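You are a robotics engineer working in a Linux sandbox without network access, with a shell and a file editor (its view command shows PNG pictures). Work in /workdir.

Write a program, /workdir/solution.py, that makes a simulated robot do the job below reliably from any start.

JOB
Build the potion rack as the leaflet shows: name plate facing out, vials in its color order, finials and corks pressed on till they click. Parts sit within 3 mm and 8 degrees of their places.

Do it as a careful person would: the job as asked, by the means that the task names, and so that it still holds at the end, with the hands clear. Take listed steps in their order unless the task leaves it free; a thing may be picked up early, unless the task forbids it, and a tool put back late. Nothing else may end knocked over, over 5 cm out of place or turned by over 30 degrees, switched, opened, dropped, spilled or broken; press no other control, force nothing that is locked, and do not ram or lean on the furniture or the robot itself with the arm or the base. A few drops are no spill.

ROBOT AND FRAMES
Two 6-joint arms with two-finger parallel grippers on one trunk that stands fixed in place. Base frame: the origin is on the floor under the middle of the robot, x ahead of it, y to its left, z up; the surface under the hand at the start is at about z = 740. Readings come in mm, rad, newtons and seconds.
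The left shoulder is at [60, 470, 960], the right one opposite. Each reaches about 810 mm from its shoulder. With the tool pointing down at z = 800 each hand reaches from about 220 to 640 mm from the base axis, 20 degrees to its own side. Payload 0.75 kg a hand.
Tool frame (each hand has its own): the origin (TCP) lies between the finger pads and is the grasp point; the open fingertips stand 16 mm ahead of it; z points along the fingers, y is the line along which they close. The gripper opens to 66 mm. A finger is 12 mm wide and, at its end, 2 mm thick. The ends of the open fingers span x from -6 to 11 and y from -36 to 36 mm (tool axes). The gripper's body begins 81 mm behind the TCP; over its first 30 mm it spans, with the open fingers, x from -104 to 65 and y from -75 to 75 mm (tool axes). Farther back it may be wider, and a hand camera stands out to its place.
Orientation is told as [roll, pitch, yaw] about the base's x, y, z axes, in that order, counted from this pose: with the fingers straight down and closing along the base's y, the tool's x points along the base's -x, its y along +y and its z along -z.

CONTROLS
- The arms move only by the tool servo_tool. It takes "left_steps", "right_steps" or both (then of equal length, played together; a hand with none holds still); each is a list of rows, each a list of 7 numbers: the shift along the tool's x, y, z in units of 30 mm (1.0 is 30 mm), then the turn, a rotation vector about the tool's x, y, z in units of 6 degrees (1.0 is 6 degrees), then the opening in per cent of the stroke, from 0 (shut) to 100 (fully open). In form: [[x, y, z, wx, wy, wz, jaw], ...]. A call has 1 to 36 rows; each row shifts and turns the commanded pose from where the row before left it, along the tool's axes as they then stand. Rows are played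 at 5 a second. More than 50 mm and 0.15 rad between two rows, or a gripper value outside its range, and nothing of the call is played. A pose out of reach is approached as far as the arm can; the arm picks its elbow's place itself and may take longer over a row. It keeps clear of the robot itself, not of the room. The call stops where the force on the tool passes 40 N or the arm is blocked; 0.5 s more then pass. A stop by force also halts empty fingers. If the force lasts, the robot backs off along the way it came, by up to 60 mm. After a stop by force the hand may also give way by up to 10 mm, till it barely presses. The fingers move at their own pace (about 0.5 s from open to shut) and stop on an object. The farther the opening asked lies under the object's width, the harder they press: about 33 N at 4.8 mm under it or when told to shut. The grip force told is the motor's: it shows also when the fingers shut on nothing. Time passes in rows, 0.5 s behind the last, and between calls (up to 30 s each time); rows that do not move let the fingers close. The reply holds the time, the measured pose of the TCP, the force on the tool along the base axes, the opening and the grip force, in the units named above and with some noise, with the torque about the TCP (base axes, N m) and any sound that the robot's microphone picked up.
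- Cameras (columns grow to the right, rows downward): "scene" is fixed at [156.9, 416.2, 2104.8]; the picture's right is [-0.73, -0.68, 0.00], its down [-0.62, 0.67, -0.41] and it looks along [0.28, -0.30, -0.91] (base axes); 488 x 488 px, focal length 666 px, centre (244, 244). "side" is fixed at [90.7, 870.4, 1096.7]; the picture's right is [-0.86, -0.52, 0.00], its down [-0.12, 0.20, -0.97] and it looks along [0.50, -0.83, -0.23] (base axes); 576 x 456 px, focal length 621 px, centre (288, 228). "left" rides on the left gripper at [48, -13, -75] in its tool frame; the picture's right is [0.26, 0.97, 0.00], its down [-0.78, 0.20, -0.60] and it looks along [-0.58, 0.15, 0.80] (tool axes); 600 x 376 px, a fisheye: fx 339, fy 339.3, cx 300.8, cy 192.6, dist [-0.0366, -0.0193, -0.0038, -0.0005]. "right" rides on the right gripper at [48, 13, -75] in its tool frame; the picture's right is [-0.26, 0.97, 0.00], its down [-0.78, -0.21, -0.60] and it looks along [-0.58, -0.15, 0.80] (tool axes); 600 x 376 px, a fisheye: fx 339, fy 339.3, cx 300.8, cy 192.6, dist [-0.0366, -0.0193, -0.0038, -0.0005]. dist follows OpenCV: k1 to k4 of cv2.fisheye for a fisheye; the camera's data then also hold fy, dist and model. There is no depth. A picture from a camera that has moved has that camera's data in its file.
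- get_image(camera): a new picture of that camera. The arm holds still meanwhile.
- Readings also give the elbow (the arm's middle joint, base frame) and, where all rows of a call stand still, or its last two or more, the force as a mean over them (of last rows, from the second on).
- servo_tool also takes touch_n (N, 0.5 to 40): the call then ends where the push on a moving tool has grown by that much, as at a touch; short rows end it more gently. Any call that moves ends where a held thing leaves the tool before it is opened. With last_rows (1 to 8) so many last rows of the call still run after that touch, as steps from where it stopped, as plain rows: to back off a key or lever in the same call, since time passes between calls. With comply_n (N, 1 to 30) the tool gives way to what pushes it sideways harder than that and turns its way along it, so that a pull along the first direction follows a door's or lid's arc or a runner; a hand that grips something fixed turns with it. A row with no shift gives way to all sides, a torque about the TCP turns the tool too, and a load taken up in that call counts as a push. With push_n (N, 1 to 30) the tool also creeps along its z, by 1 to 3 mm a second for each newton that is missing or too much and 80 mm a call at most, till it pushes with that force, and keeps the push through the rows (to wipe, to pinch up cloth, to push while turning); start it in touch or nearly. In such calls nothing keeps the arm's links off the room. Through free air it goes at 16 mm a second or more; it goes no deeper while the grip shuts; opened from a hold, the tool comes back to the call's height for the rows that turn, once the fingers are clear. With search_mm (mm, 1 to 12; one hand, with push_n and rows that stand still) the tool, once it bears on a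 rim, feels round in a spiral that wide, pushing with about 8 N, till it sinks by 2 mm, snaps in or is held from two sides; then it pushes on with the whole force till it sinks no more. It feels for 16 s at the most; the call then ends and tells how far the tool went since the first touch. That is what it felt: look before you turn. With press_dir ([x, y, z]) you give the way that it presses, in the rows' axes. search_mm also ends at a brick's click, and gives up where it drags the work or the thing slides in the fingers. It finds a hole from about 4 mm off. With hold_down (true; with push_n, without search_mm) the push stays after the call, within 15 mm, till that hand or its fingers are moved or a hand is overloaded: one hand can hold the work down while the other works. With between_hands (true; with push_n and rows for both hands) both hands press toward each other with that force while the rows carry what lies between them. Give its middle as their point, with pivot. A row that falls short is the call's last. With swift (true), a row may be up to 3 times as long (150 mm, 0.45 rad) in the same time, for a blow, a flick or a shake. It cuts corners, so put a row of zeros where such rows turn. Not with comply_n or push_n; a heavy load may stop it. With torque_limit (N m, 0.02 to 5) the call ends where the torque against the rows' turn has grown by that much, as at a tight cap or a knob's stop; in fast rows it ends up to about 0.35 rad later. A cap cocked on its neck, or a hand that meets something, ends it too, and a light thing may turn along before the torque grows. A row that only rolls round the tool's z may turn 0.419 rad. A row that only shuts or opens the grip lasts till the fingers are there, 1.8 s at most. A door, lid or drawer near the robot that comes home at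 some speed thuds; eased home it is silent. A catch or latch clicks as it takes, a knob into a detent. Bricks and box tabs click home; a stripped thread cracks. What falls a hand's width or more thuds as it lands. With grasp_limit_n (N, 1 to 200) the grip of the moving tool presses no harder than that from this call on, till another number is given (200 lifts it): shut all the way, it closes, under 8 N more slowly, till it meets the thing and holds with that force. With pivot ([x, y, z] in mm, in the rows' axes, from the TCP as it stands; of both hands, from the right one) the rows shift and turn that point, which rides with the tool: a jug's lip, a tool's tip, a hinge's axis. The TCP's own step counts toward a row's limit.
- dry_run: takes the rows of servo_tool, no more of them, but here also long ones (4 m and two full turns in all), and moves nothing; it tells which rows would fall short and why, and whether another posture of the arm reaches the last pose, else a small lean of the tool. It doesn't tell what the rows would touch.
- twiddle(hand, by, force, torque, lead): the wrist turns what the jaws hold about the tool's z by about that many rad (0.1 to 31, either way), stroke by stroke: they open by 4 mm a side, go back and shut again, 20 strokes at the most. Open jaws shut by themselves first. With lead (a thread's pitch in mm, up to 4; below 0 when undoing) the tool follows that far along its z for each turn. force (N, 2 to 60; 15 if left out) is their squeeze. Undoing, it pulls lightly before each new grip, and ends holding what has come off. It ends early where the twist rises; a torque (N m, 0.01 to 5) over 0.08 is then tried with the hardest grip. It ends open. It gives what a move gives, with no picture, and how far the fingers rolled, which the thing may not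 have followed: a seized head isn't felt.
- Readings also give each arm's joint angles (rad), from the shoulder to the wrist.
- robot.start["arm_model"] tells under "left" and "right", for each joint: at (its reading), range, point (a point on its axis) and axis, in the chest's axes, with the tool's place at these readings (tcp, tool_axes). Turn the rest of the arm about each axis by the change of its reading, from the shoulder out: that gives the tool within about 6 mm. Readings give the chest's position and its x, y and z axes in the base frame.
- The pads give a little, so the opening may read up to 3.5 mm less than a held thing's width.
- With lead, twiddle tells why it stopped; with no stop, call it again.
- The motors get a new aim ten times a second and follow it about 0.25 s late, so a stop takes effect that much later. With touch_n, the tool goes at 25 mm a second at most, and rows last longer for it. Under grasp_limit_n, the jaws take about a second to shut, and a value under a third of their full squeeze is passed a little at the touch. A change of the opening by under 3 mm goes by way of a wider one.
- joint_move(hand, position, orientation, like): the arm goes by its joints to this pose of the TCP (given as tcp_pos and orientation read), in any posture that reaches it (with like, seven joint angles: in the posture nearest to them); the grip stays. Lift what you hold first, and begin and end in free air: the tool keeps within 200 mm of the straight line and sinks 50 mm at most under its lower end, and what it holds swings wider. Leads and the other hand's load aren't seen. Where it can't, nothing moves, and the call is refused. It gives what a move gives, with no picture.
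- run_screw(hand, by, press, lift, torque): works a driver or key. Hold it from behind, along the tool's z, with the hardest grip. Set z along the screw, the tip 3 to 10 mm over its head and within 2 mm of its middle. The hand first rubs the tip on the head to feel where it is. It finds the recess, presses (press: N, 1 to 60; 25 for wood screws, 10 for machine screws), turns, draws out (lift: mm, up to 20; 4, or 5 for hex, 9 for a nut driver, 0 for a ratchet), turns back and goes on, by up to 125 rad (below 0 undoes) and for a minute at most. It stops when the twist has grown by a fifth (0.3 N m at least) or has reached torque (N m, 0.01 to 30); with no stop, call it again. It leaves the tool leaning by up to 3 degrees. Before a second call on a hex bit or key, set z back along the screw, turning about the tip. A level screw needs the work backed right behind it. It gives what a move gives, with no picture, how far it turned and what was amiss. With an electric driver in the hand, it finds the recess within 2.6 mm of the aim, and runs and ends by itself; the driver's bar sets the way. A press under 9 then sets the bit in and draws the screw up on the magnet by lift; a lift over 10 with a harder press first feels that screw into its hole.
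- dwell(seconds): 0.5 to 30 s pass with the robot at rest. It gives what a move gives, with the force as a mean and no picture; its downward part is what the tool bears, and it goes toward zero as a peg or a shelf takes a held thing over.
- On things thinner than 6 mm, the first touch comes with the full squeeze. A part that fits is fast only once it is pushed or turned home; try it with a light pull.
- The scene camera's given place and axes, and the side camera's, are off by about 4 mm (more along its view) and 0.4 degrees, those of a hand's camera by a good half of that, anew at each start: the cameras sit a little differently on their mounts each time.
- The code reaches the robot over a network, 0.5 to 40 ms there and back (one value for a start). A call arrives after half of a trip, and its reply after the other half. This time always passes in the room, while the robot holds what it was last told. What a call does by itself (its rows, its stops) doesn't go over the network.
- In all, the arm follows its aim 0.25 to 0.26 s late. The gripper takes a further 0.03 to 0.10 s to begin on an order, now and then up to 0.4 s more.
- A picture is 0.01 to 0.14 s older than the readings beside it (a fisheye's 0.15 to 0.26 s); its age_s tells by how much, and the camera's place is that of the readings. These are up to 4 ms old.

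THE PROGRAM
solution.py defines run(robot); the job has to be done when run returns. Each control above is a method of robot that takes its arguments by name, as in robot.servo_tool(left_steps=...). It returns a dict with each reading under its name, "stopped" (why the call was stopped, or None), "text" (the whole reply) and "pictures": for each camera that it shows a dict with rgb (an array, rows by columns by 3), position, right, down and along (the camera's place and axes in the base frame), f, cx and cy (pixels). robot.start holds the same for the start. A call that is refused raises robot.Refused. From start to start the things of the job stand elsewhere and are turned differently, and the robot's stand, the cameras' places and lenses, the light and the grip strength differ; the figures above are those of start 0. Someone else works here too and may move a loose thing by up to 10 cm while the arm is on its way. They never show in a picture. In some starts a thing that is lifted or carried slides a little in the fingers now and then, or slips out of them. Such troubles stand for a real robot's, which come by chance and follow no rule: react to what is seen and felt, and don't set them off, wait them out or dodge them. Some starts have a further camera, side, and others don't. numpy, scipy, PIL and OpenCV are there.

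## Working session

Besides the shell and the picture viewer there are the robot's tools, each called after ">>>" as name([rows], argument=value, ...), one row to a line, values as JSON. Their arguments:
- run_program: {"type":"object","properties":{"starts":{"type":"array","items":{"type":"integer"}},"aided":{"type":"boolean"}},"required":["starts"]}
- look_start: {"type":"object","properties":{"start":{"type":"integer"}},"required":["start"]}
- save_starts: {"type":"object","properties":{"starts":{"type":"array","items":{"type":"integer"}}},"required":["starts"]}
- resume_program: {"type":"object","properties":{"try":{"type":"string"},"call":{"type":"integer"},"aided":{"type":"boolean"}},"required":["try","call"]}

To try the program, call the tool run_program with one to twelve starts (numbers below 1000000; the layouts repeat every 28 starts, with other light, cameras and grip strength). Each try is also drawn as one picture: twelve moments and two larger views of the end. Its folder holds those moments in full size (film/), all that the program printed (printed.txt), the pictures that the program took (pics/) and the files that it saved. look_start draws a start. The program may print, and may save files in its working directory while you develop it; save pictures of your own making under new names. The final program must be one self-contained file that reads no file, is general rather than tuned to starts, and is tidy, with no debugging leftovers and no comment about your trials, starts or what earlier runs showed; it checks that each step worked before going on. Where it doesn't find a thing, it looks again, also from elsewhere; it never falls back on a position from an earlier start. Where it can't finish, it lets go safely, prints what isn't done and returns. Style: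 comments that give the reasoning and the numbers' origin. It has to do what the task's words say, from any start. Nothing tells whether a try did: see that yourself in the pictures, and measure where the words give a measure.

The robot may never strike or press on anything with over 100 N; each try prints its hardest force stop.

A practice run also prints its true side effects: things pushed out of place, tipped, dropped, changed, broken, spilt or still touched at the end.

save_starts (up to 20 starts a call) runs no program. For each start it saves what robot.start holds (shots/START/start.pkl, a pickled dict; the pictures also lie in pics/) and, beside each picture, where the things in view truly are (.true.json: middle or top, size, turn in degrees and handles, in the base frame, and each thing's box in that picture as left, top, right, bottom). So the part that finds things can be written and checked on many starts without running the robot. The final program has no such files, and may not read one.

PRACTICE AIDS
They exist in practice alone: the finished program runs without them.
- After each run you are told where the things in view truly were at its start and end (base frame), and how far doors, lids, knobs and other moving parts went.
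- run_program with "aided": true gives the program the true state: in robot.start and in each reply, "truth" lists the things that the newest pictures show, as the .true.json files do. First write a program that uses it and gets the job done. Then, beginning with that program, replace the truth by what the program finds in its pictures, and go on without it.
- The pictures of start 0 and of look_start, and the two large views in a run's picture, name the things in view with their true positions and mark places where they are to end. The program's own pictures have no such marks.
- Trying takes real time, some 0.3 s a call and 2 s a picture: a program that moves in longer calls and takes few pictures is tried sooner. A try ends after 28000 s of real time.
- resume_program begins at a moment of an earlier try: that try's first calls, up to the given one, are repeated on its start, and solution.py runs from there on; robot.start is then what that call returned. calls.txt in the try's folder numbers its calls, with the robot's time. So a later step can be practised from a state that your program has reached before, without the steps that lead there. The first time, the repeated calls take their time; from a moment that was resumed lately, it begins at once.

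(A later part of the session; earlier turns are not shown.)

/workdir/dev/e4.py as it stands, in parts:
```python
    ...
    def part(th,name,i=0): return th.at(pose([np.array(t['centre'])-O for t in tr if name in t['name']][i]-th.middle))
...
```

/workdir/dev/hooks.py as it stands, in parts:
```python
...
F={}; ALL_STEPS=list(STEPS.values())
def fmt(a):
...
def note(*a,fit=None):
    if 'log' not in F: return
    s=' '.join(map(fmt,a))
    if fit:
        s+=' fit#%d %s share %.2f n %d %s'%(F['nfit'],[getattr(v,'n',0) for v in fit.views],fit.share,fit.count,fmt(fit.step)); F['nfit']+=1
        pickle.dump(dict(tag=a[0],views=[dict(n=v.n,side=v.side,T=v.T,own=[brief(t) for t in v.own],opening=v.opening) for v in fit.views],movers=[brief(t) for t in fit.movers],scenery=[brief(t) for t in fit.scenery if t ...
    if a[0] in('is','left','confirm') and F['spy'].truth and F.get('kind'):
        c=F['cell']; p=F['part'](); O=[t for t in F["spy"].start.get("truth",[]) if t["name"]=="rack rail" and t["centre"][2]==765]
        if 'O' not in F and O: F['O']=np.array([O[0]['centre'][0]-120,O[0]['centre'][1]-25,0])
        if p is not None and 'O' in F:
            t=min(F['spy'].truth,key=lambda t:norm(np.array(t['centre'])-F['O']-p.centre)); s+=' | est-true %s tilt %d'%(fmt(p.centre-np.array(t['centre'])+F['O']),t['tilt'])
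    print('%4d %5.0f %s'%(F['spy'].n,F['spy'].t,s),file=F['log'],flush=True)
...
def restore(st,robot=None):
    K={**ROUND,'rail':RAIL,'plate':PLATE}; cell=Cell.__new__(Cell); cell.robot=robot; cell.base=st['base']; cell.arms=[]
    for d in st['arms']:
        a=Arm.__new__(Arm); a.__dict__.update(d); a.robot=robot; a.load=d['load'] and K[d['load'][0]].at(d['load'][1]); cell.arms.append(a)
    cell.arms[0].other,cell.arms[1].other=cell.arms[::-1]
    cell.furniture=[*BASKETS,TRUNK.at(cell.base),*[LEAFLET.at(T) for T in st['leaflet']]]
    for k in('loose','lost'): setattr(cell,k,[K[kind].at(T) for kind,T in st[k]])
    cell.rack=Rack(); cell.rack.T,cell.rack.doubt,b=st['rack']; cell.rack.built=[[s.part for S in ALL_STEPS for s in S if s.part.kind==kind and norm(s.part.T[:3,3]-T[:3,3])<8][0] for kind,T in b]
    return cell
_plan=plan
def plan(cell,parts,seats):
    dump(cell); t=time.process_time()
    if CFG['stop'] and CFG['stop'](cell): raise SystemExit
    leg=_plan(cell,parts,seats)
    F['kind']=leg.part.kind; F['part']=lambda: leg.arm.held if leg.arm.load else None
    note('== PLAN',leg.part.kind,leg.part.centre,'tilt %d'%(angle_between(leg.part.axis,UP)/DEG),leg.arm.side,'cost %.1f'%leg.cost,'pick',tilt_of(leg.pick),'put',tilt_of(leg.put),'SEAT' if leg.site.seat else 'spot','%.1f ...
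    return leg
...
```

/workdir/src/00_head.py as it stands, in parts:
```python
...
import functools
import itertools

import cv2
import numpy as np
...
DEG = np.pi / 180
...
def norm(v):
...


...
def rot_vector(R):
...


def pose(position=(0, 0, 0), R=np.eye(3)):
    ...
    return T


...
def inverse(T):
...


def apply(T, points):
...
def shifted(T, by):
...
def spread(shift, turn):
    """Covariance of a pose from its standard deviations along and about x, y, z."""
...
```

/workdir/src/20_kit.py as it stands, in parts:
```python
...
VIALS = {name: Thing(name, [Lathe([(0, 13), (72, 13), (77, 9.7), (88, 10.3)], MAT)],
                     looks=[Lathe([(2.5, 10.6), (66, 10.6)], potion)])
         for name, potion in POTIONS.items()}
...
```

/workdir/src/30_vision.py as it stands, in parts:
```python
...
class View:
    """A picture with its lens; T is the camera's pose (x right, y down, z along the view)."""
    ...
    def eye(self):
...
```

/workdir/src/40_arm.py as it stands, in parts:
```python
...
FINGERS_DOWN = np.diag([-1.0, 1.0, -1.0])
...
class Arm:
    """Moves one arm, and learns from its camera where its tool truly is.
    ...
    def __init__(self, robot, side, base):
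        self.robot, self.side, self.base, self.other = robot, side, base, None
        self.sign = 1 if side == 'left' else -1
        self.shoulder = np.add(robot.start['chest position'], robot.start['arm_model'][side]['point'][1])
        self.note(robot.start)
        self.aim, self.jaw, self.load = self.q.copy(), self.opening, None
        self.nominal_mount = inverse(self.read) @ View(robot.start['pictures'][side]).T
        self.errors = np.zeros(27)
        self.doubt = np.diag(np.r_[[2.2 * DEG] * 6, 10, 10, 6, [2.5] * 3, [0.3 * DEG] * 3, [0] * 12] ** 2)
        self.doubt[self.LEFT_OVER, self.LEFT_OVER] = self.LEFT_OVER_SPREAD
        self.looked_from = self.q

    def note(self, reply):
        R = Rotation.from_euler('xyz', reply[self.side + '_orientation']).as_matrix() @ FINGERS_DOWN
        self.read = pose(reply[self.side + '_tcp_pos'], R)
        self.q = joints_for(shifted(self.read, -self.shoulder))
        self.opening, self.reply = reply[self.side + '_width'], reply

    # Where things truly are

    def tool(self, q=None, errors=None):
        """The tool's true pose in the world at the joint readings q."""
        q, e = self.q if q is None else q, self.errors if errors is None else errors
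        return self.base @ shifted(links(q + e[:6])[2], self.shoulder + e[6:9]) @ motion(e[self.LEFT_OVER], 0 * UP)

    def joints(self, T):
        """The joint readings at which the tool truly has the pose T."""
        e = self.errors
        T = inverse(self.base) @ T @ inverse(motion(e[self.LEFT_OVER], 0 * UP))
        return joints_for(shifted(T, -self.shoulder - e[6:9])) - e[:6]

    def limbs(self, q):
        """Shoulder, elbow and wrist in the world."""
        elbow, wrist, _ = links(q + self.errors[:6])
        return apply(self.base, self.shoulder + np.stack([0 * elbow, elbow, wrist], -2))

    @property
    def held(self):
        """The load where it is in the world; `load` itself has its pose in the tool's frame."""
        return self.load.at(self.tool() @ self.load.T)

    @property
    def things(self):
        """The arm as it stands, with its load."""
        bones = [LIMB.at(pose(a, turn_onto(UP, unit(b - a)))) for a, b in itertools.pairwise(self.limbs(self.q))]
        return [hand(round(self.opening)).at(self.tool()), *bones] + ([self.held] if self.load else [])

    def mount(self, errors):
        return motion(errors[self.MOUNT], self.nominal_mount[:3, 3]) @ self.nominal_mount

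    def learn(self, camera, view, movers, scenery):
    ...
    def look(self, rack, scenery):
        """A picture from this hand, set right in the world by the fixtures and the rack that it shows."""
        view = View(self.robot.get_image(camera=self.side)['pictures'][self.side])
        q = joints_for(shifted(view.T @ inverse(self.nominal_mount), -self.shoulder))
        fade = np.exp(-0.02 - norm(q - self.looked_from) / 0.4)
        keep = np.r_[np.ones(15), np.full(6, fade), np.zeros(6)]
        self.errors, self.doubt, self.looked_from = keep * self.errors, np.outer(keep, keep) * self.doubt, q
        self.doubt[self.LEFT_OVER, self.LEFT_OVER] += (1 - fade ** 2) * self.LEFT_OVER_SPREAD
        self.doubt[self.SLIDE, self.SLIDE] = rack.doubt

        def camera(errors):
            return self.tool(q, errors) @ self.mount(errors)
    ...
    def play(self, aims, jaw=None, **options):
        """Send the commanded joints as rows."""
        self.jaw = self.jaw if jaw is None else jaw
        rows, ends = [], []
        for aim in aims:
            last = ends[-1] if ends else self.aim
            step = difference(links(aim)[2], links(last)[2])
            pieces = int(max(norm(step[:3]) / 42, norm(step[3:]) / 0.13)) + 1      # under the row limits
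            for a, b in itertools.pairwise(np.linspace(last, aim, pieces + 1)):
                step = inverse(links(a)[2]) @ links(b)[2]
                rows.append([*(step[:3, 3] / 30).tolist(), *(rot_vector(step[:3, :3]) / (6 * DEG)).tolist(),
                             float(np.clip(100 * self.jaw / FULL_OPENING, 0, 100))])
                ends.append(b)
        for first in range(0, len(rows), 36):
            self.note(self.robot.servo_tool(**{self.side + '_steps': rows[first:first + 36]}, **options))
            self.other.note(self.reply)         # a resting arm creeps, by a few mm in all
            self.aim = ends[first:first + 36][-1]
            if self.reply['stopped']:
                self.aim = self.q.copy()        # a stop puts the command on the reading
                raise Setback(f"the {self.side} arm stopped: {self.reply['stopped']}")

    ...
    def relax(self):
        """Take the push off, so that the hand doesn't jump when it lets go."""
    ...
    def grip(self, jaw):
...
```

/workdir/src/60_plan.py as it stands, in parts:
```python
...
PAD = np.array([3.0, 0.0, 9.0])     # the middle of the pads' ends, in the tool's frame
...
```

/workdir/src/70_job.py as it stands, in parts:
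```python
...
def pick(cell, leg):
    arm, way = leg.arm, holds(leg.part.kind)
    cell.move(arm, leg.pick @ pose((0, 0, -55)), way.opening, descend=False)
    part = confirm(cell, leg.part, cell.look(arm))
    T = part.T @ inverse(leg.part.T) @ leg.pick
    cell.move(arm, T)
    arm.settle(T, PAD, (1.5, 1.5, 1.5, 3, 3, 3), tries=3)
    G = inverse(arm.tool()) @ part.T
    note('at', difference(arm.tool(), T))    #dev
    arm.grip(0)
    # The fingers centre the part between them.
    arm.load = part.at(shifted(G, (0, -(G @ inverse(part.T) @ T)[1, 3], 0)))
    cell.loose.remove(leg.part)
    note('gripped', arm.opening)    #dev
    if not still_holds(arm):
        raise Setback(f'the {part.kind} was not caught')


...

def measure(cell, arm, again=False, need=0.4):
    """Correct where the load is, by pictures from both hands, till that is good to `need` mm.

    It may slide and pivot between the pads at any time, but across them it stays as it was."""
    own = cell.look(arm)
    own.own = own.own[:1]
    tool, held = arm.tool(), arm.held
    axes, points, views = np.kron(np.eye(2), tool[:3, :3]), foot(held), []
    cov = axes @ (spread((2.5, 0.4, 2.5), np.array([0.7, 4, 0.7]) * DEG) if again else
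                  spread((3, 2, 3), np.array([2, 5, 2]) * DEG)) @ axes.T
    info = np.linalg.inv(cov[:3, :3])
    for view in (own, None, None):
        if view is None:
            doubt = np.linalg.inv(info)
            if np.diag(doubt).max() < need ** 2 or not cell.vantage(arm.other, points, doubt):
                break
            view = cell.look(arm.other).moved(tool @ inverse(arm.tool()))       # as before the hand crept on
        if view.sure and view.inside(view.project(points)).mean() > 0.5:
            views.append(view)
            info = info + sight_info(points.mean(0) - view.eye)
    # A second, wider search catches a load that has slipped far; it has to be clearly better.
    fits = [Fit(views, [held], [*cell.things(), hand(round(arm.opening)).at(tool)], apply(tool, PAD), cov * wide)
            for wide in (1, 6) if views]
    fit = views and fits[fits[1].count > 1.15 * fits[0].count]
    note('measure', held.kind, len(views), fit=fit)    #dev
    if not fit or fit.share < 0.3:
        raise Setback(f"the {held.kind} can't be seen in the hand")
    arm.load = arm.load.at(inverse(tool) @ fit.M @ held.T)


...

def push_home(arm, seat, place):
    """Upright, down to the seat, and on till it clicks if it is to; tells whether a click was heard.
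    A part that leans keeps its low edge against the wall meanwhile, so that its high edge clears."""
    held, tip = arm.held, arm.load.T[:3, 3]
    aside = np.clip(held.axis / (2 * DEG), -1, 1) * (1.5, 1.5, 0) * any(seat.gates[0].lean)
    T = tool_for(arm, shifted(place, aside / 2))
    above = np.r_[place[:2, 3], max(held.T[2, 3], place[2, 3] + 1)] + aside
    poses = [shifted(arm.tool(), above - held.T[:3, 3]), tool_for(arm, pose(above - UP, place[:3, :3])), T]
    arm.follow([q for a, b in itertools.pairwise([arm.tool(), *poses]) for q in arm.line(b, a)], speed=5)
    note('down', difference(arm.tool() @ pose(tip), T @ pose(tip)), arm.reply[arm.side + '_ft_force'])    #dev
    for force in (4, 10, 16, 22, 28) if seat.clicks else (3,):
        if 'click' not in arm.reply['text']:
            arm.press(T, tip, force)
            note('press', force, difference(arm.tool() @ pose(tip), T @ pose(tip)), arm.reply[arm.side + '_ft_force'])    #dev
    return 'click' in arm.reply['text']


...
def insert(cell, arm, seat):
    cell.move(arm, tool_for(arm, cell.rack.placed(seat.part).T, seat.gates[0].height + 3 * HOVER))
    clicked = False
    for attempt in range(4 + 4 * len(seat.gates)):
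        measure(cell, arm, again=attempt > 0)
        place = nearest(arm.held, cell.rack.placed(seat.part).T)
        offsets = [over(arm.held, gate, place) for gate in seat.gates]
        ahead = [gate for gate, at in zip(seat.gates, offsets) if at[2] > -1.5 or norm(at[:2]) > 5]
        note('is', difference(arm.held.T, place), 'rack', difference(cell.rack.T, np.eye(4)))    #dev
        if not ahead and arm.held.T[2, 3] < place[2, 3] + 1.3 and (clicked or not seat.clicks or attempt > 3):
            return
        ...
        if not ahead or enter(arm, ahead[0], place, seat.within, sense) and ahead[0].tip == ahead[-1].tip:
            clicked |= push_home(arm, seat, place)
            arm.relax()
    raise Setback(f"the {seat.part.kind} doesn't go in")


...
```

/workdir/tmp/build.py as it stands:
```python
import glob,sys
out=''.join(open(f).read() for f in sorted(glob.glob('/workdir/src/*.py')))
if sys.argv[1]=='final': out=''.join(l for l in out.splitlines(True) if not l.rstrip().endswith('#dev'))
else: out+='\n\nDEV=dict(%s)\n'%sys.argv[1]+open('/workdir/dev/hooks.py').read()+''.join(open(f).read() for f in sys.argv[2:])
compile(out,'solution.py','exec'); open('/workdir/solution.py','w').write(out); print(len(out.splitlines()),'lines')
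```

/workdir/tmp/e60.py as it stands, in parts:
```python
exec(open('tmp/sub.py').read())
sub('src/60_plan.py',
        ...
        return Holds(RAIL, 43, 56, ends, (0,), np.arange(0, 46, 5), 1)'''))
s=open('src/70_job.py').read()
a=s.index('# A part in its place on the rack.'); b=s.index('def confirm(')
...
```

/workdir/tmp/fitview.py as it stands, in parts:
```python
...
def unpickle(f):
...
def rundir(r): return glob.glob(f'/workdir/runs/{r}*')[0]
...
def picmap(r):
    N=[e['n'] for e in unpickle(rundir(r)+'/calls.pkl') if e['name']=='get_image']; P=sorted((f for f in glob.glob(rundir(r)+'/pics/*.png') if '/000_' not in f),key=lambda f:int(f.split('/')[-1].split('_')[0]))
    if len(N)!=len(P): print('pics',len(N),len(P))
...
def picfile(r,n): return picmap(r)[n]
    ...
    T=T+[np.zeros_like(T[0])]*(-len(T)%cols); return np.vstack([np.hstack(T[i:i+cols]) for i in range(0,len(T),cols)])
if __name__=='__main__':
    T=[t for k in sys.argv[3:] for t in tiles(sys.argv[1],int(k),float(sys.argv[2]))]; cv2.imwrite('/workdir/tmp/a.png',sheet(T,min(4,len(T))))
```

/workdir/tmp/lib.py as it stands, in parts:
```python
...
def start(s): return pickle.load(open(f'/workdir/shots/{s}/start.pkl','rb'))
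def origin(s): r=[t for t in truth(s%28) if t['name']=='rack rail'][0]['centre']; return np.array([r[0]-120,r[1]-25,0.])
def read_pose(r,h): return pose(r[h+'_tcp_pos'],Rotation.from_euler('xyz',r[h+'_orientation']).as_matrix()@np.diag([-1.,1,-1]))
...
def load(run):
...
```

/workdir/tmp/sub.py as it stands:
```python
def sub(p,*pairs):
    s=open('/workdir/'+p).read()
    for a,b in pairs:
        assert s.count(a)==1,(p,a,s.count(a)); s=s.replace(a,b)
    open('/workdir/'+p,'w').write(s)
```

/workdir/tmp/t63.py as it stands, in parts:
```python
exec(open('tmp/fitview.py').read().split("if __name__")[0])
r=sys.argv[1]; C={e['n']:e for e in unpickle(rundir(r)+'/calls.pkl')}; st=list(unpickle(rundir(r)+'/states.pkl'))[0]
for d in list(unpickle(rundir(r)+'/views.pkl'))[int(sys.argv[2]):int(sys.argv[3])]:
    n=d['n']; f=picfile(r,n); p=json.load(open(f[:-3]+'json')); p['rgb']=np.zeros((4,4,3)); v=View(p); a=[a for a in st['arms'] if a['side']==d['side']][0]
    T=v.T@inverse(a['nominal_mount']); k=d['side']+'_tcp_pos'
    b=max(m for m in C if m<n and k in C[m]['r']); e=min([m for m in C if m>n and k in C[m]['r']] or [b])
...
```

```bash
cd /workdir && cat > tmp/t64.py <<'EOF'
exec(open('tmp/fitview.py').read().split("if __name__")[0])
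for r in sys.argv[1:]:
  C={e['n']:e for e in unpickle(rundir(r)+'/calls.pkl')}
  for side in('left','right'):
    P=[];Q=[]
    for d in unpickle(rundir(r)+'/views.pkl'):
        if d['side']!=side: continue
        n=d['n']; f=picfile(r,n); p=json.load(open(f[:-3]+'json')); p['rgb']=np.zeros((4,4,3)); k=side+'_tcp_pos'
        b=max(m for m in C if m<n and k in C[m]['r']); P.append(View(p).T); Q.append(read_pose(C[b]['r'],side))
    P=np.array(P);Q=np.array(Q); y=(P-Q)[:,:3,3].ravel(); I=np.tile(np.eye(3),(len(P),1)); R=Q[:,:3,:3].reshape(-1,3)
    for name,A in(('m',R),('m+d',np.c_[R,I])):
        x=np.linalg.lstsq(A,y,rcond=None)[0]; print(r,side,len(P),name,x,'rms',(y-A@x).reshape(-1,3).std(0))
    M=Q[:,:3,:3].swapaxes(1,2)@P[:,:3,:3]; M0=Rotation.from_matrix(M).mean().as_matrix(); w=np.array([rot_vector(p[:3,:3]@(q[:3,:3]@M0).T) for p,q in zip(P,Q)]).ravel()/DEG
    for name,A in(('m',R),('m+d',np.c_[R,I])):
        x=np.linalg.lstsq(A,w,rcond=None)[0]; print('      rot',name,x,'rms',(w-A@x).reshape(-1,3).std(0))
print(C[b]['r']['text'])
EOF
OMP_NUM_THREADS=1 timeout 300 python3 tmp/t64.py 015_start3 014_start4 014_start11
```

```text
pics 53 54
015_start3 left 27 m [ 48.35 -13.27 -75.78] rms [0.38 0.73 0.22]
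015_start3 left 27 m+d [ 47.72 -12.63 -74.82  -1.45   0.6    0.91] rms [0.15 0.12 0.13]
      rot m [-0.  0. -0.] rms [0.05 0.06 0.03]
      rot m+d [-0.04  0.03  0.1  -0.09  0.05  0.1 ] rms [0.04 0.04 0.03]
015_start3 right 26 m [ 47.49  12.83 -74.69] rms [0.26 0.28 0.17]
015_start3 right 26 m+d [ 47.7   12.5  -74.85  -0.51   0.4   -0.19] rms [0.17 0.15 0.14]
      rot m [ 0. -0.  0.] rms [0.04 0.05 0.03]
      rot m+d [ 0.04 -0.04  0.05 -0.07  0.04  0.05] rms [0.03 0.04 0.03]
014_start4 left 152 m [ 47.34 -11.74 -75.64] rms [0.55 0.49 0.17]
014_start4 left 152 m+d [ 47.69 -12.64 -74.93   1.17   0.83   0.68] rms [0.17 0.16 0.16]
      rot m [0. 0. 0.] rms [0.04 0.04 0.04]
      rot m+d [ 0.02  0.03  0.03 -0.01 -0.05  0.04] rms [0.04 0.04 0.04]
014_start4 right 117 m [ 47.51  12.45 -74.71] rms [0.23 0.25 0.15]
014_start4 right 117 m+d [ 47.71  12.63 -74.88   0.57   0.05  -0.15] rms [0.16 0.17 0.14]
      rot m [-0.  0.  0.] rms [0.03 0.04 0.04]
      rot m+d [-0.01  0.02  0.06  0.   -0.05  0.06] rms [0.03 0.04 0.03]
014_start11 left 33 m [ 48.16 -12.44 -75.7 ] rms [0.33 0.4  0.25]
014_start11 left 33 m+d [ 47.69 -12.61 -74.79  -0.24   1.08   0.69] rms [0.14 0.13 0.17]
      rot m [ 0. -0. -0.] rms [0.04 0.05 0.04]
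      rot m+d [ 0.03 -0.04  0.01  0.08 -0.01  0.03] rms [0.04 0.04 0.04]
014_start11 right 34 m [ 47.5   12.71 -74.8 ] rms [0.18 0.18 0.14]
014_start11 right 34 m+d [ 47.61  12.62 -74.99   0.14   0.43  -0.15] rms [0.15 0.13 0.14]
      rot m [0. 0. 0.] rms [0.03 0.04 0.04]
      rot m+d [ 0.02  0.02 -0.03  0.07 -0.01 -0.03] rms [0.03 0.04 0.04]
t: 362.8
left_tcp_pos: [252.6, 265.1, 938.8]
left_orientation: [0.003, -0.011, 0.04]
left_ft_force: [0.3, -0.9, 0.0]
left_moment: [-0.04, -0.01, -0.05]
left_width: 65.8
left_finger_force: 0.1
left_joint angles: [0.824, -0.168, 0.0, 2.176, -0.01, 1.129, 0.866]
left_elbow: [65.2, 465.2, 1264.2]
right_tcp_pos: [255.8, -393.8, 941.2]
right_orientation: [0.017, 0.044, -0.045]
right_ft_force: [4.2, 0.8, 0.2]
right_moment: [0.01, 0.07, -0.07]
right_width: 63.9
right_finger_force: 0.1
right_joint angles: [0.34, -0.389, 0.0, 2.368, 0.035, 1.196, 0.374]
right_elbow: [6.2, -489.8, 1260.4]
right joints allow a turn about the tool's z of: [2.618, -3.316]
chest position: [0.2, 0.4, 959.9]
chest axes: [[1.0, 0.0, 0.0], [0.0, 1.0, 0.0], [0.0, 0.0, 1.0]]
```

```bash
cd /workdir
cat > tmp/e61.py <<'EOF'
exec(open('tmp/sub.py').read())
sub('src/40_arm.py',
('''        self.nominal_mount = inverse(self.read) @ View(robot.start['pictures'][side]).T
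''','''        camera = View(robot.start['pictures'][side]).T
        self.nominal_mount = pose((47.7, -12.6 * self.sign, -74.9), self.read[:3, :3].T @ camera[:3, :3])
        # The camera's place is reckoned from the same joints as the tool's, but with an offset of its own.
        self.offset = (camera - self.read @ self.nominal_mount)[:3, 3]
'''),
('''inverse(self.nominal_mount), -self.shoulder))''','''inverse(self.nominal_mount), -self.shoulder - self.offset))'''),
('''            self.other.note(self.reply)         # a resting arm creeps, by a few mm in all
''','''            self.other.note(self.reply)         # a resting arm creeps, by a few mm in all
            self.sounds += re.findall(r'\\b(?:snap|click|pop)\\b', self.reply['text'])
'''),
('''        self.aim, self.jaw, self.load = self.q.copy(), self.opening, None
''','''        self.aim, self.jaw, self.load, self.sounds = self.q.copy(), self.opening, None, []
'''),
('''    # Where things truly are
''','''    @property
    def snapped(self):
        """Whether the load was heard to snap on, and not to pop off again."""
        return bool(self.sounds) and self.sounds[-1] != 'pop'

    # Where things truly are
'''))
sub('src/00_head.py',('import itertools\n','import itertools\nimport re\n'))
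sub('src/70_job.py',
('''    cov = axes @ (spread((2.5, 0.4, 2.5), np.array([0.7, 4, 0.7]) * DEG) if again else
                  spread((3, 2, 3), np.array([2, 5, 2]) * DEG)) @ axes.T
    info = np.linalg.inv(cov[:3, :3])
    for view in (own, None, None):''',
'''    cov = axes @ spread((2.5, 0.5, 2.5), np.array([0.8, 4, 0.8]) * DEG) @ axes.T
    info = np.linalg.inv(cov[:3, :3])
    # From the hand that holds it, a vial is seen so steeply that its glass mirrors more than it shows.
    for view in [own] * (held.kind not in VIALS) + [None, None]:'''),
('''def measure(cell, arm, again=False, need=0.4):''','''def measure(cell, arm, need=0.4):'''),
('''measure(cell, arm, again=attempt > 0)''','''measure(cell, arm)'''),
('''    arm.grip(0)
''','''    arm.grip(0)
    arm.sounds = []
'''),
('''    """Upright, down to the seat, and on till it clicks if it is to; tells whether a click was heard.
''','''    """Upright, down to the seat, and on till it clicks if it is to.
'''),
('''    for force in (4, 10, 16, 22, 28) if seat.clicks else (3,):
        if 'click' not in arm.reply['text']:''','''    for force in (3, 7, 12, 18, 25) if seat.clicks else (3,):
        if not arm.snapped:'''),
('''    return 'click' in arm.reply['text']
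''',''),
('''    clicked = False
''',''),
('''(clicked or not seat.clicks or attempt > 3)''','''(not seat.clicks or attempt > 3)'''),
('''            clicked |= push_home(arm, seat, place)
            arm.relax()
''','''            push_home(arm, seat, place)
            arm.relax()
        if arm.snapped:
            return
'''))
sub('dev/hooks.py',
('''cell.arms.append(a)
''','''cell.arms.append(a)
    for a in cell.arms:
        if not hasattr(a,'offset'):
            m=np.array((47.7,-12.6*a.sign,-74.9)); d=a.nominal_mount[:3,3]-m; a.offset=FINGERS_DOWN@d; a.nominal_mount=shifted(a.nominal_mount,-d); a.errors[9:12]+=d; a.sounds=[]
            a.doubt[:9,:9]+=np.diag([(.2*DEG)**2]*6+[4]*3)
'''),
('''    if a[0] in('is','left','confirm')''','''    if a[0]=='measure' and fit: s+=' in hand '+fmt((inverse(F['arm']().tool())@fit.M@fit.movers[0].T)[:3,3])
    if a[0] in('is','left','confirm')'''),
('''    F['kind']=leg.part.kind;''','''    F['arm']=lambda:leg.arm; F['kind']=leg.part.kind;'''))
EOF
python3 tmp/e61.py && python3 tmp/build.py "steps=['plate','posts','rail','finial','red','yellow','cork'],resume=('015_start3',259),stop=lambda c:len(c.rack.built)>=10"; grep -c . runs/015_start3/calls.txt; tail -3 runs/015_start3/calls.txt | cut -c1-150
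```

```text
1974 lines
329
327 505.6 s servo_tool
328 505.7 s get_image
329 506.0 s get_image
```

>>> resume_program(try="015_start3", call=259, aided=true)

```text
start 3: the program ran to its end; ended at 653 s after 174 calls; force stops 0; side effects: pr cork3 is still touched; picture: runs/016_start3/film.png
truly, at the start (base frame, mm): name plate middle [520.0, -170.0, 771.0], turned -90.0 degrees; rack rail middle [550.0, 60.0, 765.0], turned -90.0 degrees; turned post middle [321.0, 375.0, 773.0], turned 119.0 degrees; turned post middle [604.0, 344.0, 773.0], turned 115.0 degrees; red vial middle [248.0, 118.0, 784.0], turned 34.0 degrees; yellow vial middle [500.0, 172.0, 795.0], turned -18.0 degrees; green vial middle [292.0, 210.0, 795.0], turned 106.0 degrees; blue vial middle [252.0, 58.0, 784.0], turned -18.0 degrees; purple vial middle [563.0, 269.0, 795.0], turned 102.0 degrees; acorn finial middle [282.0, -52.0, 766.0], turned -45.0 degrees; acorn finial middle [625.0, -233.0, 755.0], turned -148.0 degrees; cork stopper middle [584.0, -136.0, 763.0], turned -117.0 degrees; cork stopper middle [575.0, -293.0, 763.0], turned -128.0 degrees; cork stopper middle [269.0, -315.0, 752.0], turned -143.0 degrees; cork stopper middle [280.0, -154.0, 763.0], turned -56.0 degrees; cork stopper middle [400.0, -311.0, 752.0], turned -120.0 degrees
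truly, at the end (base frame, mm): name plate middle [388.0, 36.0, 779.0], turned -90.0 degrees; rack rail middle [428.0, 37.0, 809.0], turned -90.0 degrees; turned post middle [427.0, 159.0, 791.0], turned 38.0 degrees; turned post middle [428.0, -85.0, 791.0], turned 90.0 degrees; red vial middle [428.0, 122.0, 809.0], turned -124.0 degrees; yellow vial middle [427.0, 80.0, 809.0], turned -167.0 degrees; green vial middle [292.0, 210.0, 795.0], turned 106.0 degrees; blue vial middle [252.0, 58.0, 784.0], turned -18.0 degrees; purple vial middle [563.0, 269.0, 795.0], turned 102.0 degrees; acorn finial middle [427.0, 159.0, 830.0], turned -148.0 degrees; acorn finial middle [428.0, -85.0, 829.0], turned 140.0 degrees; cork stopper middle [584.0, -136.0, 763.0], turned -117.0 degrees; cork stopper middle [575.0, -293.0, 763.0], turned -128.0 degrees; cork stopper middle [269.0, -315.0, 752.0], turned -143.0 degrees; cork stopper middle [420.0, -56.0, 825.0], turned -118.0 degrees; cork stopper middle [400.0, -311.0, 752.0], turned -120.0 degrees
cork: the cork doesn't go in
exit
built 8 calls 433 sim 653 real 435 (robot 416) cpu 19
```

```bash
cd /workdir && cut -c1-170 runs/016_start3/log.txt | head -120
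```

```text
 259     0 == PLAN red [-182.7 83.6 784.0] tilt 0 left cost 0.0 pick [-180.8 85.9 812.0] h-108 t0 put [-3.4 83.3 838.0] h71 t0 SEAT 0.4s
 261   405 confirm red fit#0 [261] share 0.57 n 38 [0.2 -0.2 0.0 | -0.0 -0.0 0.0]
 262   408 at [1.3 -0.8 0.1 | 0.1 -0.1 -0.1]
 263   409 gripped 24.60
 270   430   look right board 0.98 n 444 rack 0.86 n 481 [0.5 1.5 2.2 | -0.1 0.1 -0.1] slid [-0.1 -0.1 0.0]
 271   430 measure red 2 fit#1 [270, 271] share 0.81 n 131 [-0.2 0.6 1.6 | -0.5 -0.1 0.0] in hand [2.7 0.4 69.7]
 271   430 is [0.4 -0.2 61.7 | -0.2 0.2 0.0] rack [-2.4 0.6 0.0 | 0.0 -0.0 0.2]
 275   435 hover 0.5 [-0.1 -0.1 -1.5 | -0.6 -0.1 -5.5]
 276   437 slid [1.1 3.9 -3.8] [-1.6 1.4 -0.4]
 277   439 dip [0.8 3.6 -6.9] [0.2 -0.9 1.8] True
 278   443 down [-0.7 -0.7 1.9 | 0.1 -0.2 0.1] [0.3 -0.2 1.4]
 279   444 press 3 [-0.8 -1.0 -0.3 | -0.1 -0.2 0.1] [0.1 -0.8 4.3]
 281   445   look left board 0.96 n 46 rack 0.89 n 152 [-0.5 0.4 -0.3 | 0.1 -0.1 -0.0] slid [0.2 2.9 -0.0]
 283   447   look right board 0.98 n 232 rack 0.87 n 553 [-0.8 1.1 -0.1 | -0.0 0.0 -0.0] slid [-0.0 -1.3 -0.0]
 284   447 measure red 2 fit#2 [283, 284] share 0.69 n 69 [0.1 0.4 0.5 | 0.4 -0.5 -0.0] in hand [4.4 0.4 70.1]
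 284   447 is [0.3 -0.4 -0.0 | 0.3 -0.7 -0.0] rack [-2.3 1.9 0.0 | 0.0 -0.0 0.3]
 288   450 left [0.1 -1.1 -0.0 | 0.2 0.3 0.0] rack [-2.3 2.1 0.0 | 0.0 -0.0 0.3] fit#3 [287, 288] share 0.75 n 86 [0.3 -1.3 -0.0 | 0.2 0.3 0.0]
 288   450 == PLAN yellow [69.1 137.2 795.0] tilt 0 left cost 0.0 pick [71.1 139.5 823.0] h-108 t0 put [-2.8 42.1 838.0] h82 t0 SEAT 0.2s
 291   460 confirm yellow fit#4 [291] share 0.52 n 34 [1.2 -0.5 0.0 | -0.0 0.0 0.0]
 292   463 at [0.2 -1.0 0.2 | -0.0 -0.1 0.4]
 293   464 gripped 24.70
 301   483 measure yellow 2 fit#5 [300, 301] share 0.72 n 118 [0.1 1.6 1.6 | -0.1 -0.6 -0.0] in hand [3.3 0.8 69.4]
 301   483 is [-0.7 2.9 52.6 | 0.8 -0.1 0.0] rack [-2.3 2.0 0.0 | 0.0 -0.0 0.2]
 305   489 hover 0.8 [0.0 1.0 -1.1 | -0.4 -0.1 -5.2]
 306   491 slid [-2.5 0.1 -2.9] [-0.6 -0.3 5.1]
 307   492 dip [-2.4 2.0 -8.0] [1.3 -1.5 1.3] True
 308   496 down [-1.2 0.2 -0.2 | 0.2 0.3 0.3] [0.8 -1.0 7.1]
 309   498 press 3 [-1.1 0.1 -0.3 | 0.2 0.3 0.3] [1.7 -1.4 10.7]
 313   498 measure yellow 2 fit#6 [312, 313] share 0.75 n 51 [-0.3 -2.5 -0.7 | 2.9 -0.5 -0.1] in hand [4.7 0.9 71.2]
 313   498 is [0.4 1.7 -0.7 | 3.1 -0.3 0.0] rack [-2.5 2.1 0.0 | 0.0 -0.0 0.1]
 317   503 left [-0.1 0.5 0.0 | 1.1 -0.1 0.0] rack [-2.3 2.2 0.0 | 0.0 -0.0 0.2] fit#7 [316, 317] share 0.65 n 68 [-0.2 -0.4 0.0 | 1.1 -0.1 0.0]
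 317   503 == PLAN cork [-150.4 -189.1 763.0] tilt 0 right cost 0.1 pick [-149.2 -187.8 779.8] h49 t7 put [-0.3 -84.0 872.8] h-5 t7 SEAT 2.1s
 319   508 confirm cork fit#8 [319] share 0.89 n 39 [-0.2 0.6 0.0 | -0.0 0.0 -0.0]
 322   512 at [-0.7 -1.3 -0.7 | -0.2 0.0 -0.2]
 323   513 gripped 19.30
 329   529 measure cork 2 fit#9 [327, 329] share 0.81 n 52 [0.5 -0.4 2.8 | 0.0 -1.7 -0.0] in hand [3.2 -0.6 27.3]
 329   529 is [0.6 -0.4 24.5 | 0.1 -1.4 -0.0] rack [-2.1 2.4 0.0 | 0.0 -0.0 0.1]
 330   530 hover 0.6 [-0.0 0.3 -0.5 | -0.0 0.2 0.1]
 331   532 dip [-0.8 -1.1 -5.3] [-5.0 -7.0 0.6] True
 332   534 down [-1.8 -1.9 -5.4 | -0.6 0.5 0.0] [-0.4 -1.9 -0.2]
 333   535 press 3 [-1.9 -2.0 -5.5 | -0.6 0.5 0.0] [0.4 0.2 1.9]
 334   536 press 7 [-2.8 -2.4 -8.1 | -0.8 0.7 -0.1] [0.1 0.7 1.2]
 335   537 press 12 [-5.2 -4.5 -15.2 | -1.3 1.3 -0.1] [-1.9 -1.5 1.5]
 336   538 press 18 [-7.0 -6.0 -21.6 | -1.9 1.9 -0.1] [0.0 -0.7 1.6]
 337   540 press 25 [-9.1 -8.5 -31.0 | -2.7 2.6 -0.2] [-2.1 -0.9 0.4]
 339   540   look right board 0.99 n 134 rack 0.53 n 76 [-0.1 0.5 0.2 | -0.0 -0.0 0.0] slid [0.0 0.0 0.0]
 341   542 measure cork 2 fit#10 [339, 341] share 0.61 n 38 [0.0 0.1 -1.4 | 1.0 3.9 -0.3] in hand [3.9 -0.1 26.9]
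 341   542 is [-10.8 -8.2 -32.1 | -1.8 6.6 0.0] rack [-1.9 2.7 0.0 | 0.0 -0.0 0.2]
 343   547 hover 0.2 [-0.0 0.1 0.3 | 0.0 0.1 0.5]
 344   548 dip [-1.6 -0.7 -4.8] [-0.9 -0.7 2.1] True
 345   550 down [-0.7 -1.3 -2.7 | -0.4 0.3 -0.1] [2.2 2.2 0.9]
 346   551 press 3 [-1.1 -1.3 -4.2 | -0.4 0.5 -0.1] [-2.6 -3.9 0.8]
 347   552 press 7 [-2.3 -2.5 -9.3 | -0.8 0.8 -0.0] [-0.1 -0.2 1.7]
 348   554 press 12 [-5.2 -3.2 -14.9 | -1.0 1.7 -0.2] [0.5 0.6 1.3]
 349   555 press 18 [-7.8 -6.6 -24.6 | -2.1 2.5 -0.3] [-1.8 -2.6 1.0]
 350   556 press 25 [-9.2 -8.2 -30.4 | -2.6 2.8 -0.3] [-0.6 0.6 2.2]
 352   557   look right board 0.99 n 142 rack 0.54 n 77 [-0.0 0.2 -0.4 | -0.1 -0.0 -0.0] slid [-0.6 -1.3 0.0]
 354   558 measure cork 2 fit#11 [352, 354] share 0.63 n 38 [-0.3 0.2 1.3 | -0.4 -3.7 0.3] in hand [2.8 0.0 25.5]
 354   558 is [-7.7 -6.7 -27.1 | -3.1 -0.9 -0.0] rack [-2.1 2.0 0.0 | 0.0 -0.0 0.2]
 357   563 hover 0.9 [0.5 -0.5 0.3 | -0.5 0.0 1.0]
 358   564 dip [-0.5 -2.8 -15.1] [-0.4 -1.5 0.9] True
 359   567 down [-1.1 -0.7 -9.0 | -0.3 0.6 -0.3] [7.2 7.7 -0.5]
 360   568 press 3 [-1.5 -2.0 -9.7 | -0.5 0.8 -0.2] [2.0 3.0 1.6]
 361   569 press 7 [-3.4 -5.0 -13.6 | -1.4 1.3 -0.3] [-5.2 -6.6 1.2]
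 362   570 press 12 [-4.1 -5.3 -17.9 | -1.6 1.5 -0.3] [-2.7 -2.7 0.9]
 363   571 press 18 [-6.3 -7.5 -25.1 | -2.2 2.1 -0.3] [-2.5 -3.0 1.1]
 364   572 press 25 [-7.8 -8.9 -31.7 | -2.6 2.6 -0.3] [1.1 0.7 4.6]
 366   573   look right board 0.99 n 137 rack 0.56 n 77 [-0.1 0.1 0.6 | 0.1 0.1 -0.0] slid [-0.1 1.0 0.0]
 367   573 measure cork 2 fit#12 [366, 367] share 0.67 n 37 [0.2 0.0 -1.2 | 0.5 3.4 -0.2] in hand [3.6 0.4 26.4]
 367   573 is [-9.1 -9.2 -31.6 | -2.0 6.1 0.0] rack [-1.9 2.8 0.0 | 0.0 -0.0 0.1]
 372   581 hover 0.4 [0.2 0.1 -0.1 | 0.2 0.5 -3.1]
 373   582 dip [1.4 1.0 -4.7] [1.8 1.0 1.4] True
 374   584 down [-2.6 -4.3 -7.4 | -0.6 0.5 -0.2] [0.3 0.2 1.2]
 375   585 press 3 [-2.4 -3.8 -5.8 | -0.7 0.6 -0.3] [-4.9 -6.8 -0.7]
 376   586 press 7 [-3.3 -4.0 -9.1 | -1.0 0.8 -0.3] [-2.2 -1.5 0.3]
 377   587 press 12 [-5.2 -5.0 -14.9 | -1.4 1.2 -0.4] [-0.8 0.0 1.4]
 378   588 press 18 [-8.1 -5.8 -20.5 | -1.7 2.1 -0.5] [1.2 0.5 2.4]
 379   589 press 25 [-10.2 -8.8 -29.9 | -2.6 2.7 -0.5] [-0.9 -1.1 1.4]
 381   590   look right board 0.99 n 145 rack 0.58 n 83 [0.1 0.0 0.3 | -0.0 0.0 0.0] slid [-0.3 0.1 0.0]
 382   590 measure cork 2 fit#13 [381, 382] share 0.67 n 37 [-0.1 -0.1 -0.2 | 0.1 0.2 -0.0] in hand [3.8 0.3 26.6]
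 382   590 is [-11.1 -9.4 -30.0 | -2.7 3.2 0.0] rack [-2.0 2.8 0.0 | 0.0 -0.0 0.0]
 385   596 hover 0.8 [-0.3 -0.0 -1.6 | 0.0 0.1 -2.0]
 386   597 dip [-1.1 0.1 -6.6] [-1.0 -1.3 1.7] True
 387   599 down [-1.0 1.9 -3.7 | 0.1 0.1 0.2] [0.2 0.6 1.5]
 388   600 press 3 [-3.6 -1.3 -8.5 | -0.8 0.8 0.1] [-4.9 -5.4 -0.2]
 389   601 press 7 [-4.1 -1.7 -10.7 | -0.8 1.0 0.0] [0.2 1.4 2.3]
 390   602 press 12 [-6.1 -3.7 -18.1 | -1.5 1.5 0.0] [-1.1 -2.1 1.8]
 391   603 press 18 [-8.2 -5.7 -25.1 | -2.0 2.1 0.0] [-1.6 0.1 1.4]
 392   604 press 25 [-10.8 -6.5 -32.7 | -2.3 2.9 0.0] [-2.3 -1.4 3.8]
 394   605   look right board 0.99 n 128 rack 0.49 n 69 [-0.1 0.0 -0.0 | -0.0 -0.0 0.0] slid [0.0 0.0 0.0]
 395   605 measure cork 2 fit#14 [394, 395] share 0.72 n 49 [-0.3 0.1 0.0 | 0.1 -0.1 -0.0] in hand [4.0 0.4 26.6]
 395   605 is [-11.1 -5.9 -32.4 | -2.1 2.8 0.0] rack [-2.2 2.5 0.0 | 0.0 -0.0 0.2]
 397   610 hover 0.9 [0.3 0.3 -1.3 | 0.5 -0.7 -5.4]
 398   611 dip [0.1 -0.9 -6.6] [-4.1 -4.9 -0.1] True
 399   612 down [-0.6 0.9 -2.9 | -0.0 0.1 0.1] [-1.6 -0.3 1.5]
 400   614 press 3 [-1.6 0.6 -4.6 | -0.1 0.3 0.1] [0.2 1.3 2.4]
 401   615 press 7 [-3.6 -2.1 -13.4 | -0.9 0.9 0.0] [-2.4 -2.6 0.2]
 402   616 press 12 [-5.5 -4.1 -19.3 | -1.5 1.6 0.0] [-1.9 -3.1 1.1]
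 403   617 press 18 [-7.6 -6.0 -26.9 | -2.0 2.2 0.1] [-0.1 -0.9 1.0]
 404   618 press 25 [-9.2 -7.1 -32.8 | -2.3 2.6 0.1] [1.1 2.2 5.5]
 406   619   look right board 0.99 n 150 rack 0.50 n 67 [-0.3 0.0 -0.4 | 0.0 -0.0 0.0] slid [0.0 0.0 0.0]
 408   621 measure cork 2 fit#15 [406, 408] share 0.63 n 34 [0.3 0.1 0.3 | 0.1 0.1 0.0] in hand [3.9 0.4 26.3]
 408   621 is [-8.7 -6.7 -32.3 | -2.2 2.6 0.0] rack [-2.4 2.8 0.0 | 0.0 -0.0 0.2]
 410   625 hover 0.5 [-0.4 0.0 -1.0 | -0.3 0.1 3.1]
 411   627 dip [-1.6 -1.2 -5.1] [-4.1 -3.4 0.8] True
 412   629 down [-0.9 -0.8 -3.6 | -0.3 0.1 -0.0] [0.7 1.8 1.1]
 413   630 press 3 [-2.0 -1.1 -5.1 | -0.4 0.3 -0.3] [0.4 1.0 2.5]
 414   631 press 7 [-4.7 -4.1 -13.0 | -1.4 1.2 -0.2] [-4.3 -4.8 0.7]
 415   632 press 12 [-6.3 -4.7 -19.1 | -1.5 1.6 -0.3] [-3.0 -3.4 0.7]
 416   634 press 18 [-8.3 -6.1 -26.1 | -2.1 2.2 -0.4] [-2.0 -2.2 0.8]
 417   635 press 25 [-10.7 -6.5 -32.2 | -2.3 3.0 -0.4] [0.6 1.3 3.1]
 419   636   look right board 1.00 n 140 rack 0.48 n 68 [-0.2 0.1 -0.1 | -0.0 -0.0 0.0] slid [0.0 0.0 0.0]
 420   636 measure cork 2 fit#16 [419, 420] share 0.57 n 33 [0.0 -0.2 0.2 | 0.2 -0.2 -0.0] in hand [3.6 0.4 26.1]
 420   636 is [-10.9 -6.2 -32.4 | -2.1 2.8 0.0] rack [-2.2 2.6 0.0 | 0.0 -0.0 0.2]
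 424   642 hover 0.9 [-0.7 -0.5 -1.8 | -0.0 -0.2 -0.7]
 425   643 dip [-1.9 -2.4 -6.1] [-5.2 -5.8 0.9] True
 426   645 down [-1.3 0.8 0.4 | -0.0 0.3 0.1] [6.5 9.7 -1.1]
 427   646 press 3 [-1.4 -0.1 -3.1 | -0.2 0.2 0.3] [-0.3 0.4 1.5]
 428   648 press 7 [-3.7 -2.5 -10.6 | -0.7 0.8 0.3] [0.6 1.5 1.9]
 429   649 press 12 [-5.6 -4.3 -17.6 | -1.3 1.4 0.3] [0.1 -0.3 1.5]
```

```bash
cd /workdir && cat > tmp/t65.py <<'EOF'
exec(open('tmp/fitview.py').read().split("if __name__")[0]); exec(open('dev/hooks.py').read())
r=sys.argv[1]; C={e['n']:e for e in unpickle(rundir(r)+'/calls.pkl')}; cell=restore(list(unpickle(rundir(r)+'/states.pkl'))[0]); D=list(unpickle(rundir(r)+'/views.pkl'))
O=origin(int(r.split('start')[1]))
print({t['name']:t['size'] for e in C.values() for t in e['r'].get('truth',[]) if not t['tilt']})
for n in map(int,sys.argv[2:]):
  for m in range(n-1,n+9):
    e=C[m]; a=[a for a in cell.arms if a.side+'_steps' in C[n]['args']][0]
    if 'left_width' not in e['r']: continue
    a.note(e['r']); out=[]
    for d in ([d for d in D if d['side']==a.side and d['n']<n][-1],[d for d in D if d['side']==a.side and d['n']>n][0]):
        a.errors=d['errors']; P=apply(a.tool(),PAD); t=min(e['r']['truth'],key=lambda t:norm(t['centre']-O-P)); out.append(t['centre']-O-P)
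    print(m,t['name'],t['centre'],t['foot_top_z'],t['tilt'],'op',a.opening,*out)
EOF
OMP_NUM_THREADS=1 timeout 300 python3 tmp/t65.py 016_start3 263 293 323
```

```text
{'name plate': [80.0, 5.0, 34.0], 'rack rail': [280.0, 44.0, 8.0], 'turned post': [20.0, 20.0, 66.0], 'red vial': [26.0, 26.0, 88.0], 'yellow vial': [26.0, 26.0, 88.0], 'green vial': [26.0, 26.0, 88.0], 'blue vial': [26.0, 26.0, 88.0], 'purple vial': [26.0, 26.0, 88.0], 'acorn finial': [24.0, 24.0, 31.0], 'cork stopper': [21.0, 21.0, 24.0]}
262 red vial [248.0, 118.0, 784.0] [740.0, 828.0] 0 op 38.9 [ -0.76   0.36 -19.05] [ -1.06   0.26 -19.76]
263 red vial [249.0, 117.0, 784.0] [740.0, 828.0] 1 op 24.6 [  0.24  -0.65 -18.75] [ -0.06  -0.74 -19.46]
264 red vial [249.0, 117.0, 784.0] [740.0, 828.0] 1 op 24.4 [  0.09  -0.42 -18.73] [ -0.21  -0.52 -19.44]
265 red vial [423.0, 122.0, 883.0] [838.0, 927.0] 1 op 24.4 [  0.38   1.25 -17.08] [ -0.45   0.84 -17.84]
266 red vial [426.0, 122.0, 884.0] [839.0, 928.0] 1 op 24.4 [  0.63   1.23 -17.07] [ -0.2    0.82 -17.82]
267 red vial [428.0, 121.0, 872.0] [828.0, 916.0] 1 op 24.4 [  0.76   1.16 -17.17] [ -0.08   0.76 -17.93]
269 red vial [428.0, 122.0, 871.0] [827.0, 915.0] 1 op 24.4 [  0.89   1.64 -17.39] [  0.05   1.24 -18.15]
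292 yellow vial [500.0, 172.0, 795.0] [751.0, 839.0] 0 op 39.4 [ -0.57   1.38 -19.26] [ -0.6    0.83 -18.37]
293 yellow vial [501.0, 171.0, 795.0] [751.0, 839.0] 1 op 24.7 [  0.43   0.26 -19.05] [  0.4   -0.29 -18.16]
294 yellow vial [501.0, 171.0, 795.0] [751.0, 839.0] 1 op 24.7 [  0.33   0.34 -19.04] [  0.3   -0.21 -18.15]
295 yellow vial [428.0, 78.0, 918.0] [874.0, 962.0] 1 op 24.7 [  0.05  -0.39 -19.58] [ -0.38   0.28 -18.69]
296 yellow vial [428.0, 78.0, 918.0] [874.0, 962.0] 1 op 24.7 [  0.15  -0.41 -19.48] [ -0.28   0.25 -18.59]
297 yellow vial [426.0, 81.0, 863.0] [819.0, 907.0] 1 op 24.7 [ -0.15  -0.07 -19.32] [ -0.55   0.56 -18.42]
299 yellow vial [426.0, 81.0, 862.0] [818.0, 906.0] 1 op 24.7 [ -0.22  -0.69 -19.14] [ -0.62  -0.06 -18.24]
322 cork stopper [280.0, -154.0, 763.0] [751.0, 775.0] 0 op 33.9 [ 1.34  0.87 -6.82] [ 1.24  1.03 -4.94]
323 cork stopper [280.0, -154.0, 765.0] [753.0, 777.0] 1 op 19.3 [ 0.93  0.18 -5.61] [ 0.82  0.34 -3.73]
324 cork stopper [280.0, -154.0, 765.0] [753.0, 778.0] 1 op 19.3 [ 1.11 -0.02 -6.11] [ 1.    0.13 -4.24]
325 cork stopper [428.0, -49.0, 865.0] [853.0, 877.0] 0 op 19.3 [ 1.94 -0.52 -6.36] [ 1.55 -0.21 -4.07]
326 cork stopper [428.0, -49.0, 878.0] [866.0, 891.0] 1 op 19.3 [ 2.62 -0.4  -6.5 ] [ 2.21 -0.11 -4.21]
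328 cork stopper [428.0, -49.0, 881.0] [868.0, 893.0] 1 op 19.4 [ 2.18 -0.72 -5.7 ] [ 1.76 -0.44 -3.42]
330 cork stopper [428.0, -48.0, 870.0] [857.0, 882.0] 2 op 19.4 [ 1.86 -1.   -5.82] [ 1.49 -0.7  -3.51]
331 cork stopper [427.0, -49.0, 861.0] [848.0, 873.0] 2 op 19.4 [ 1.87 -0.31 -6.  ] [ 1.53  0.02 -3.69]
```

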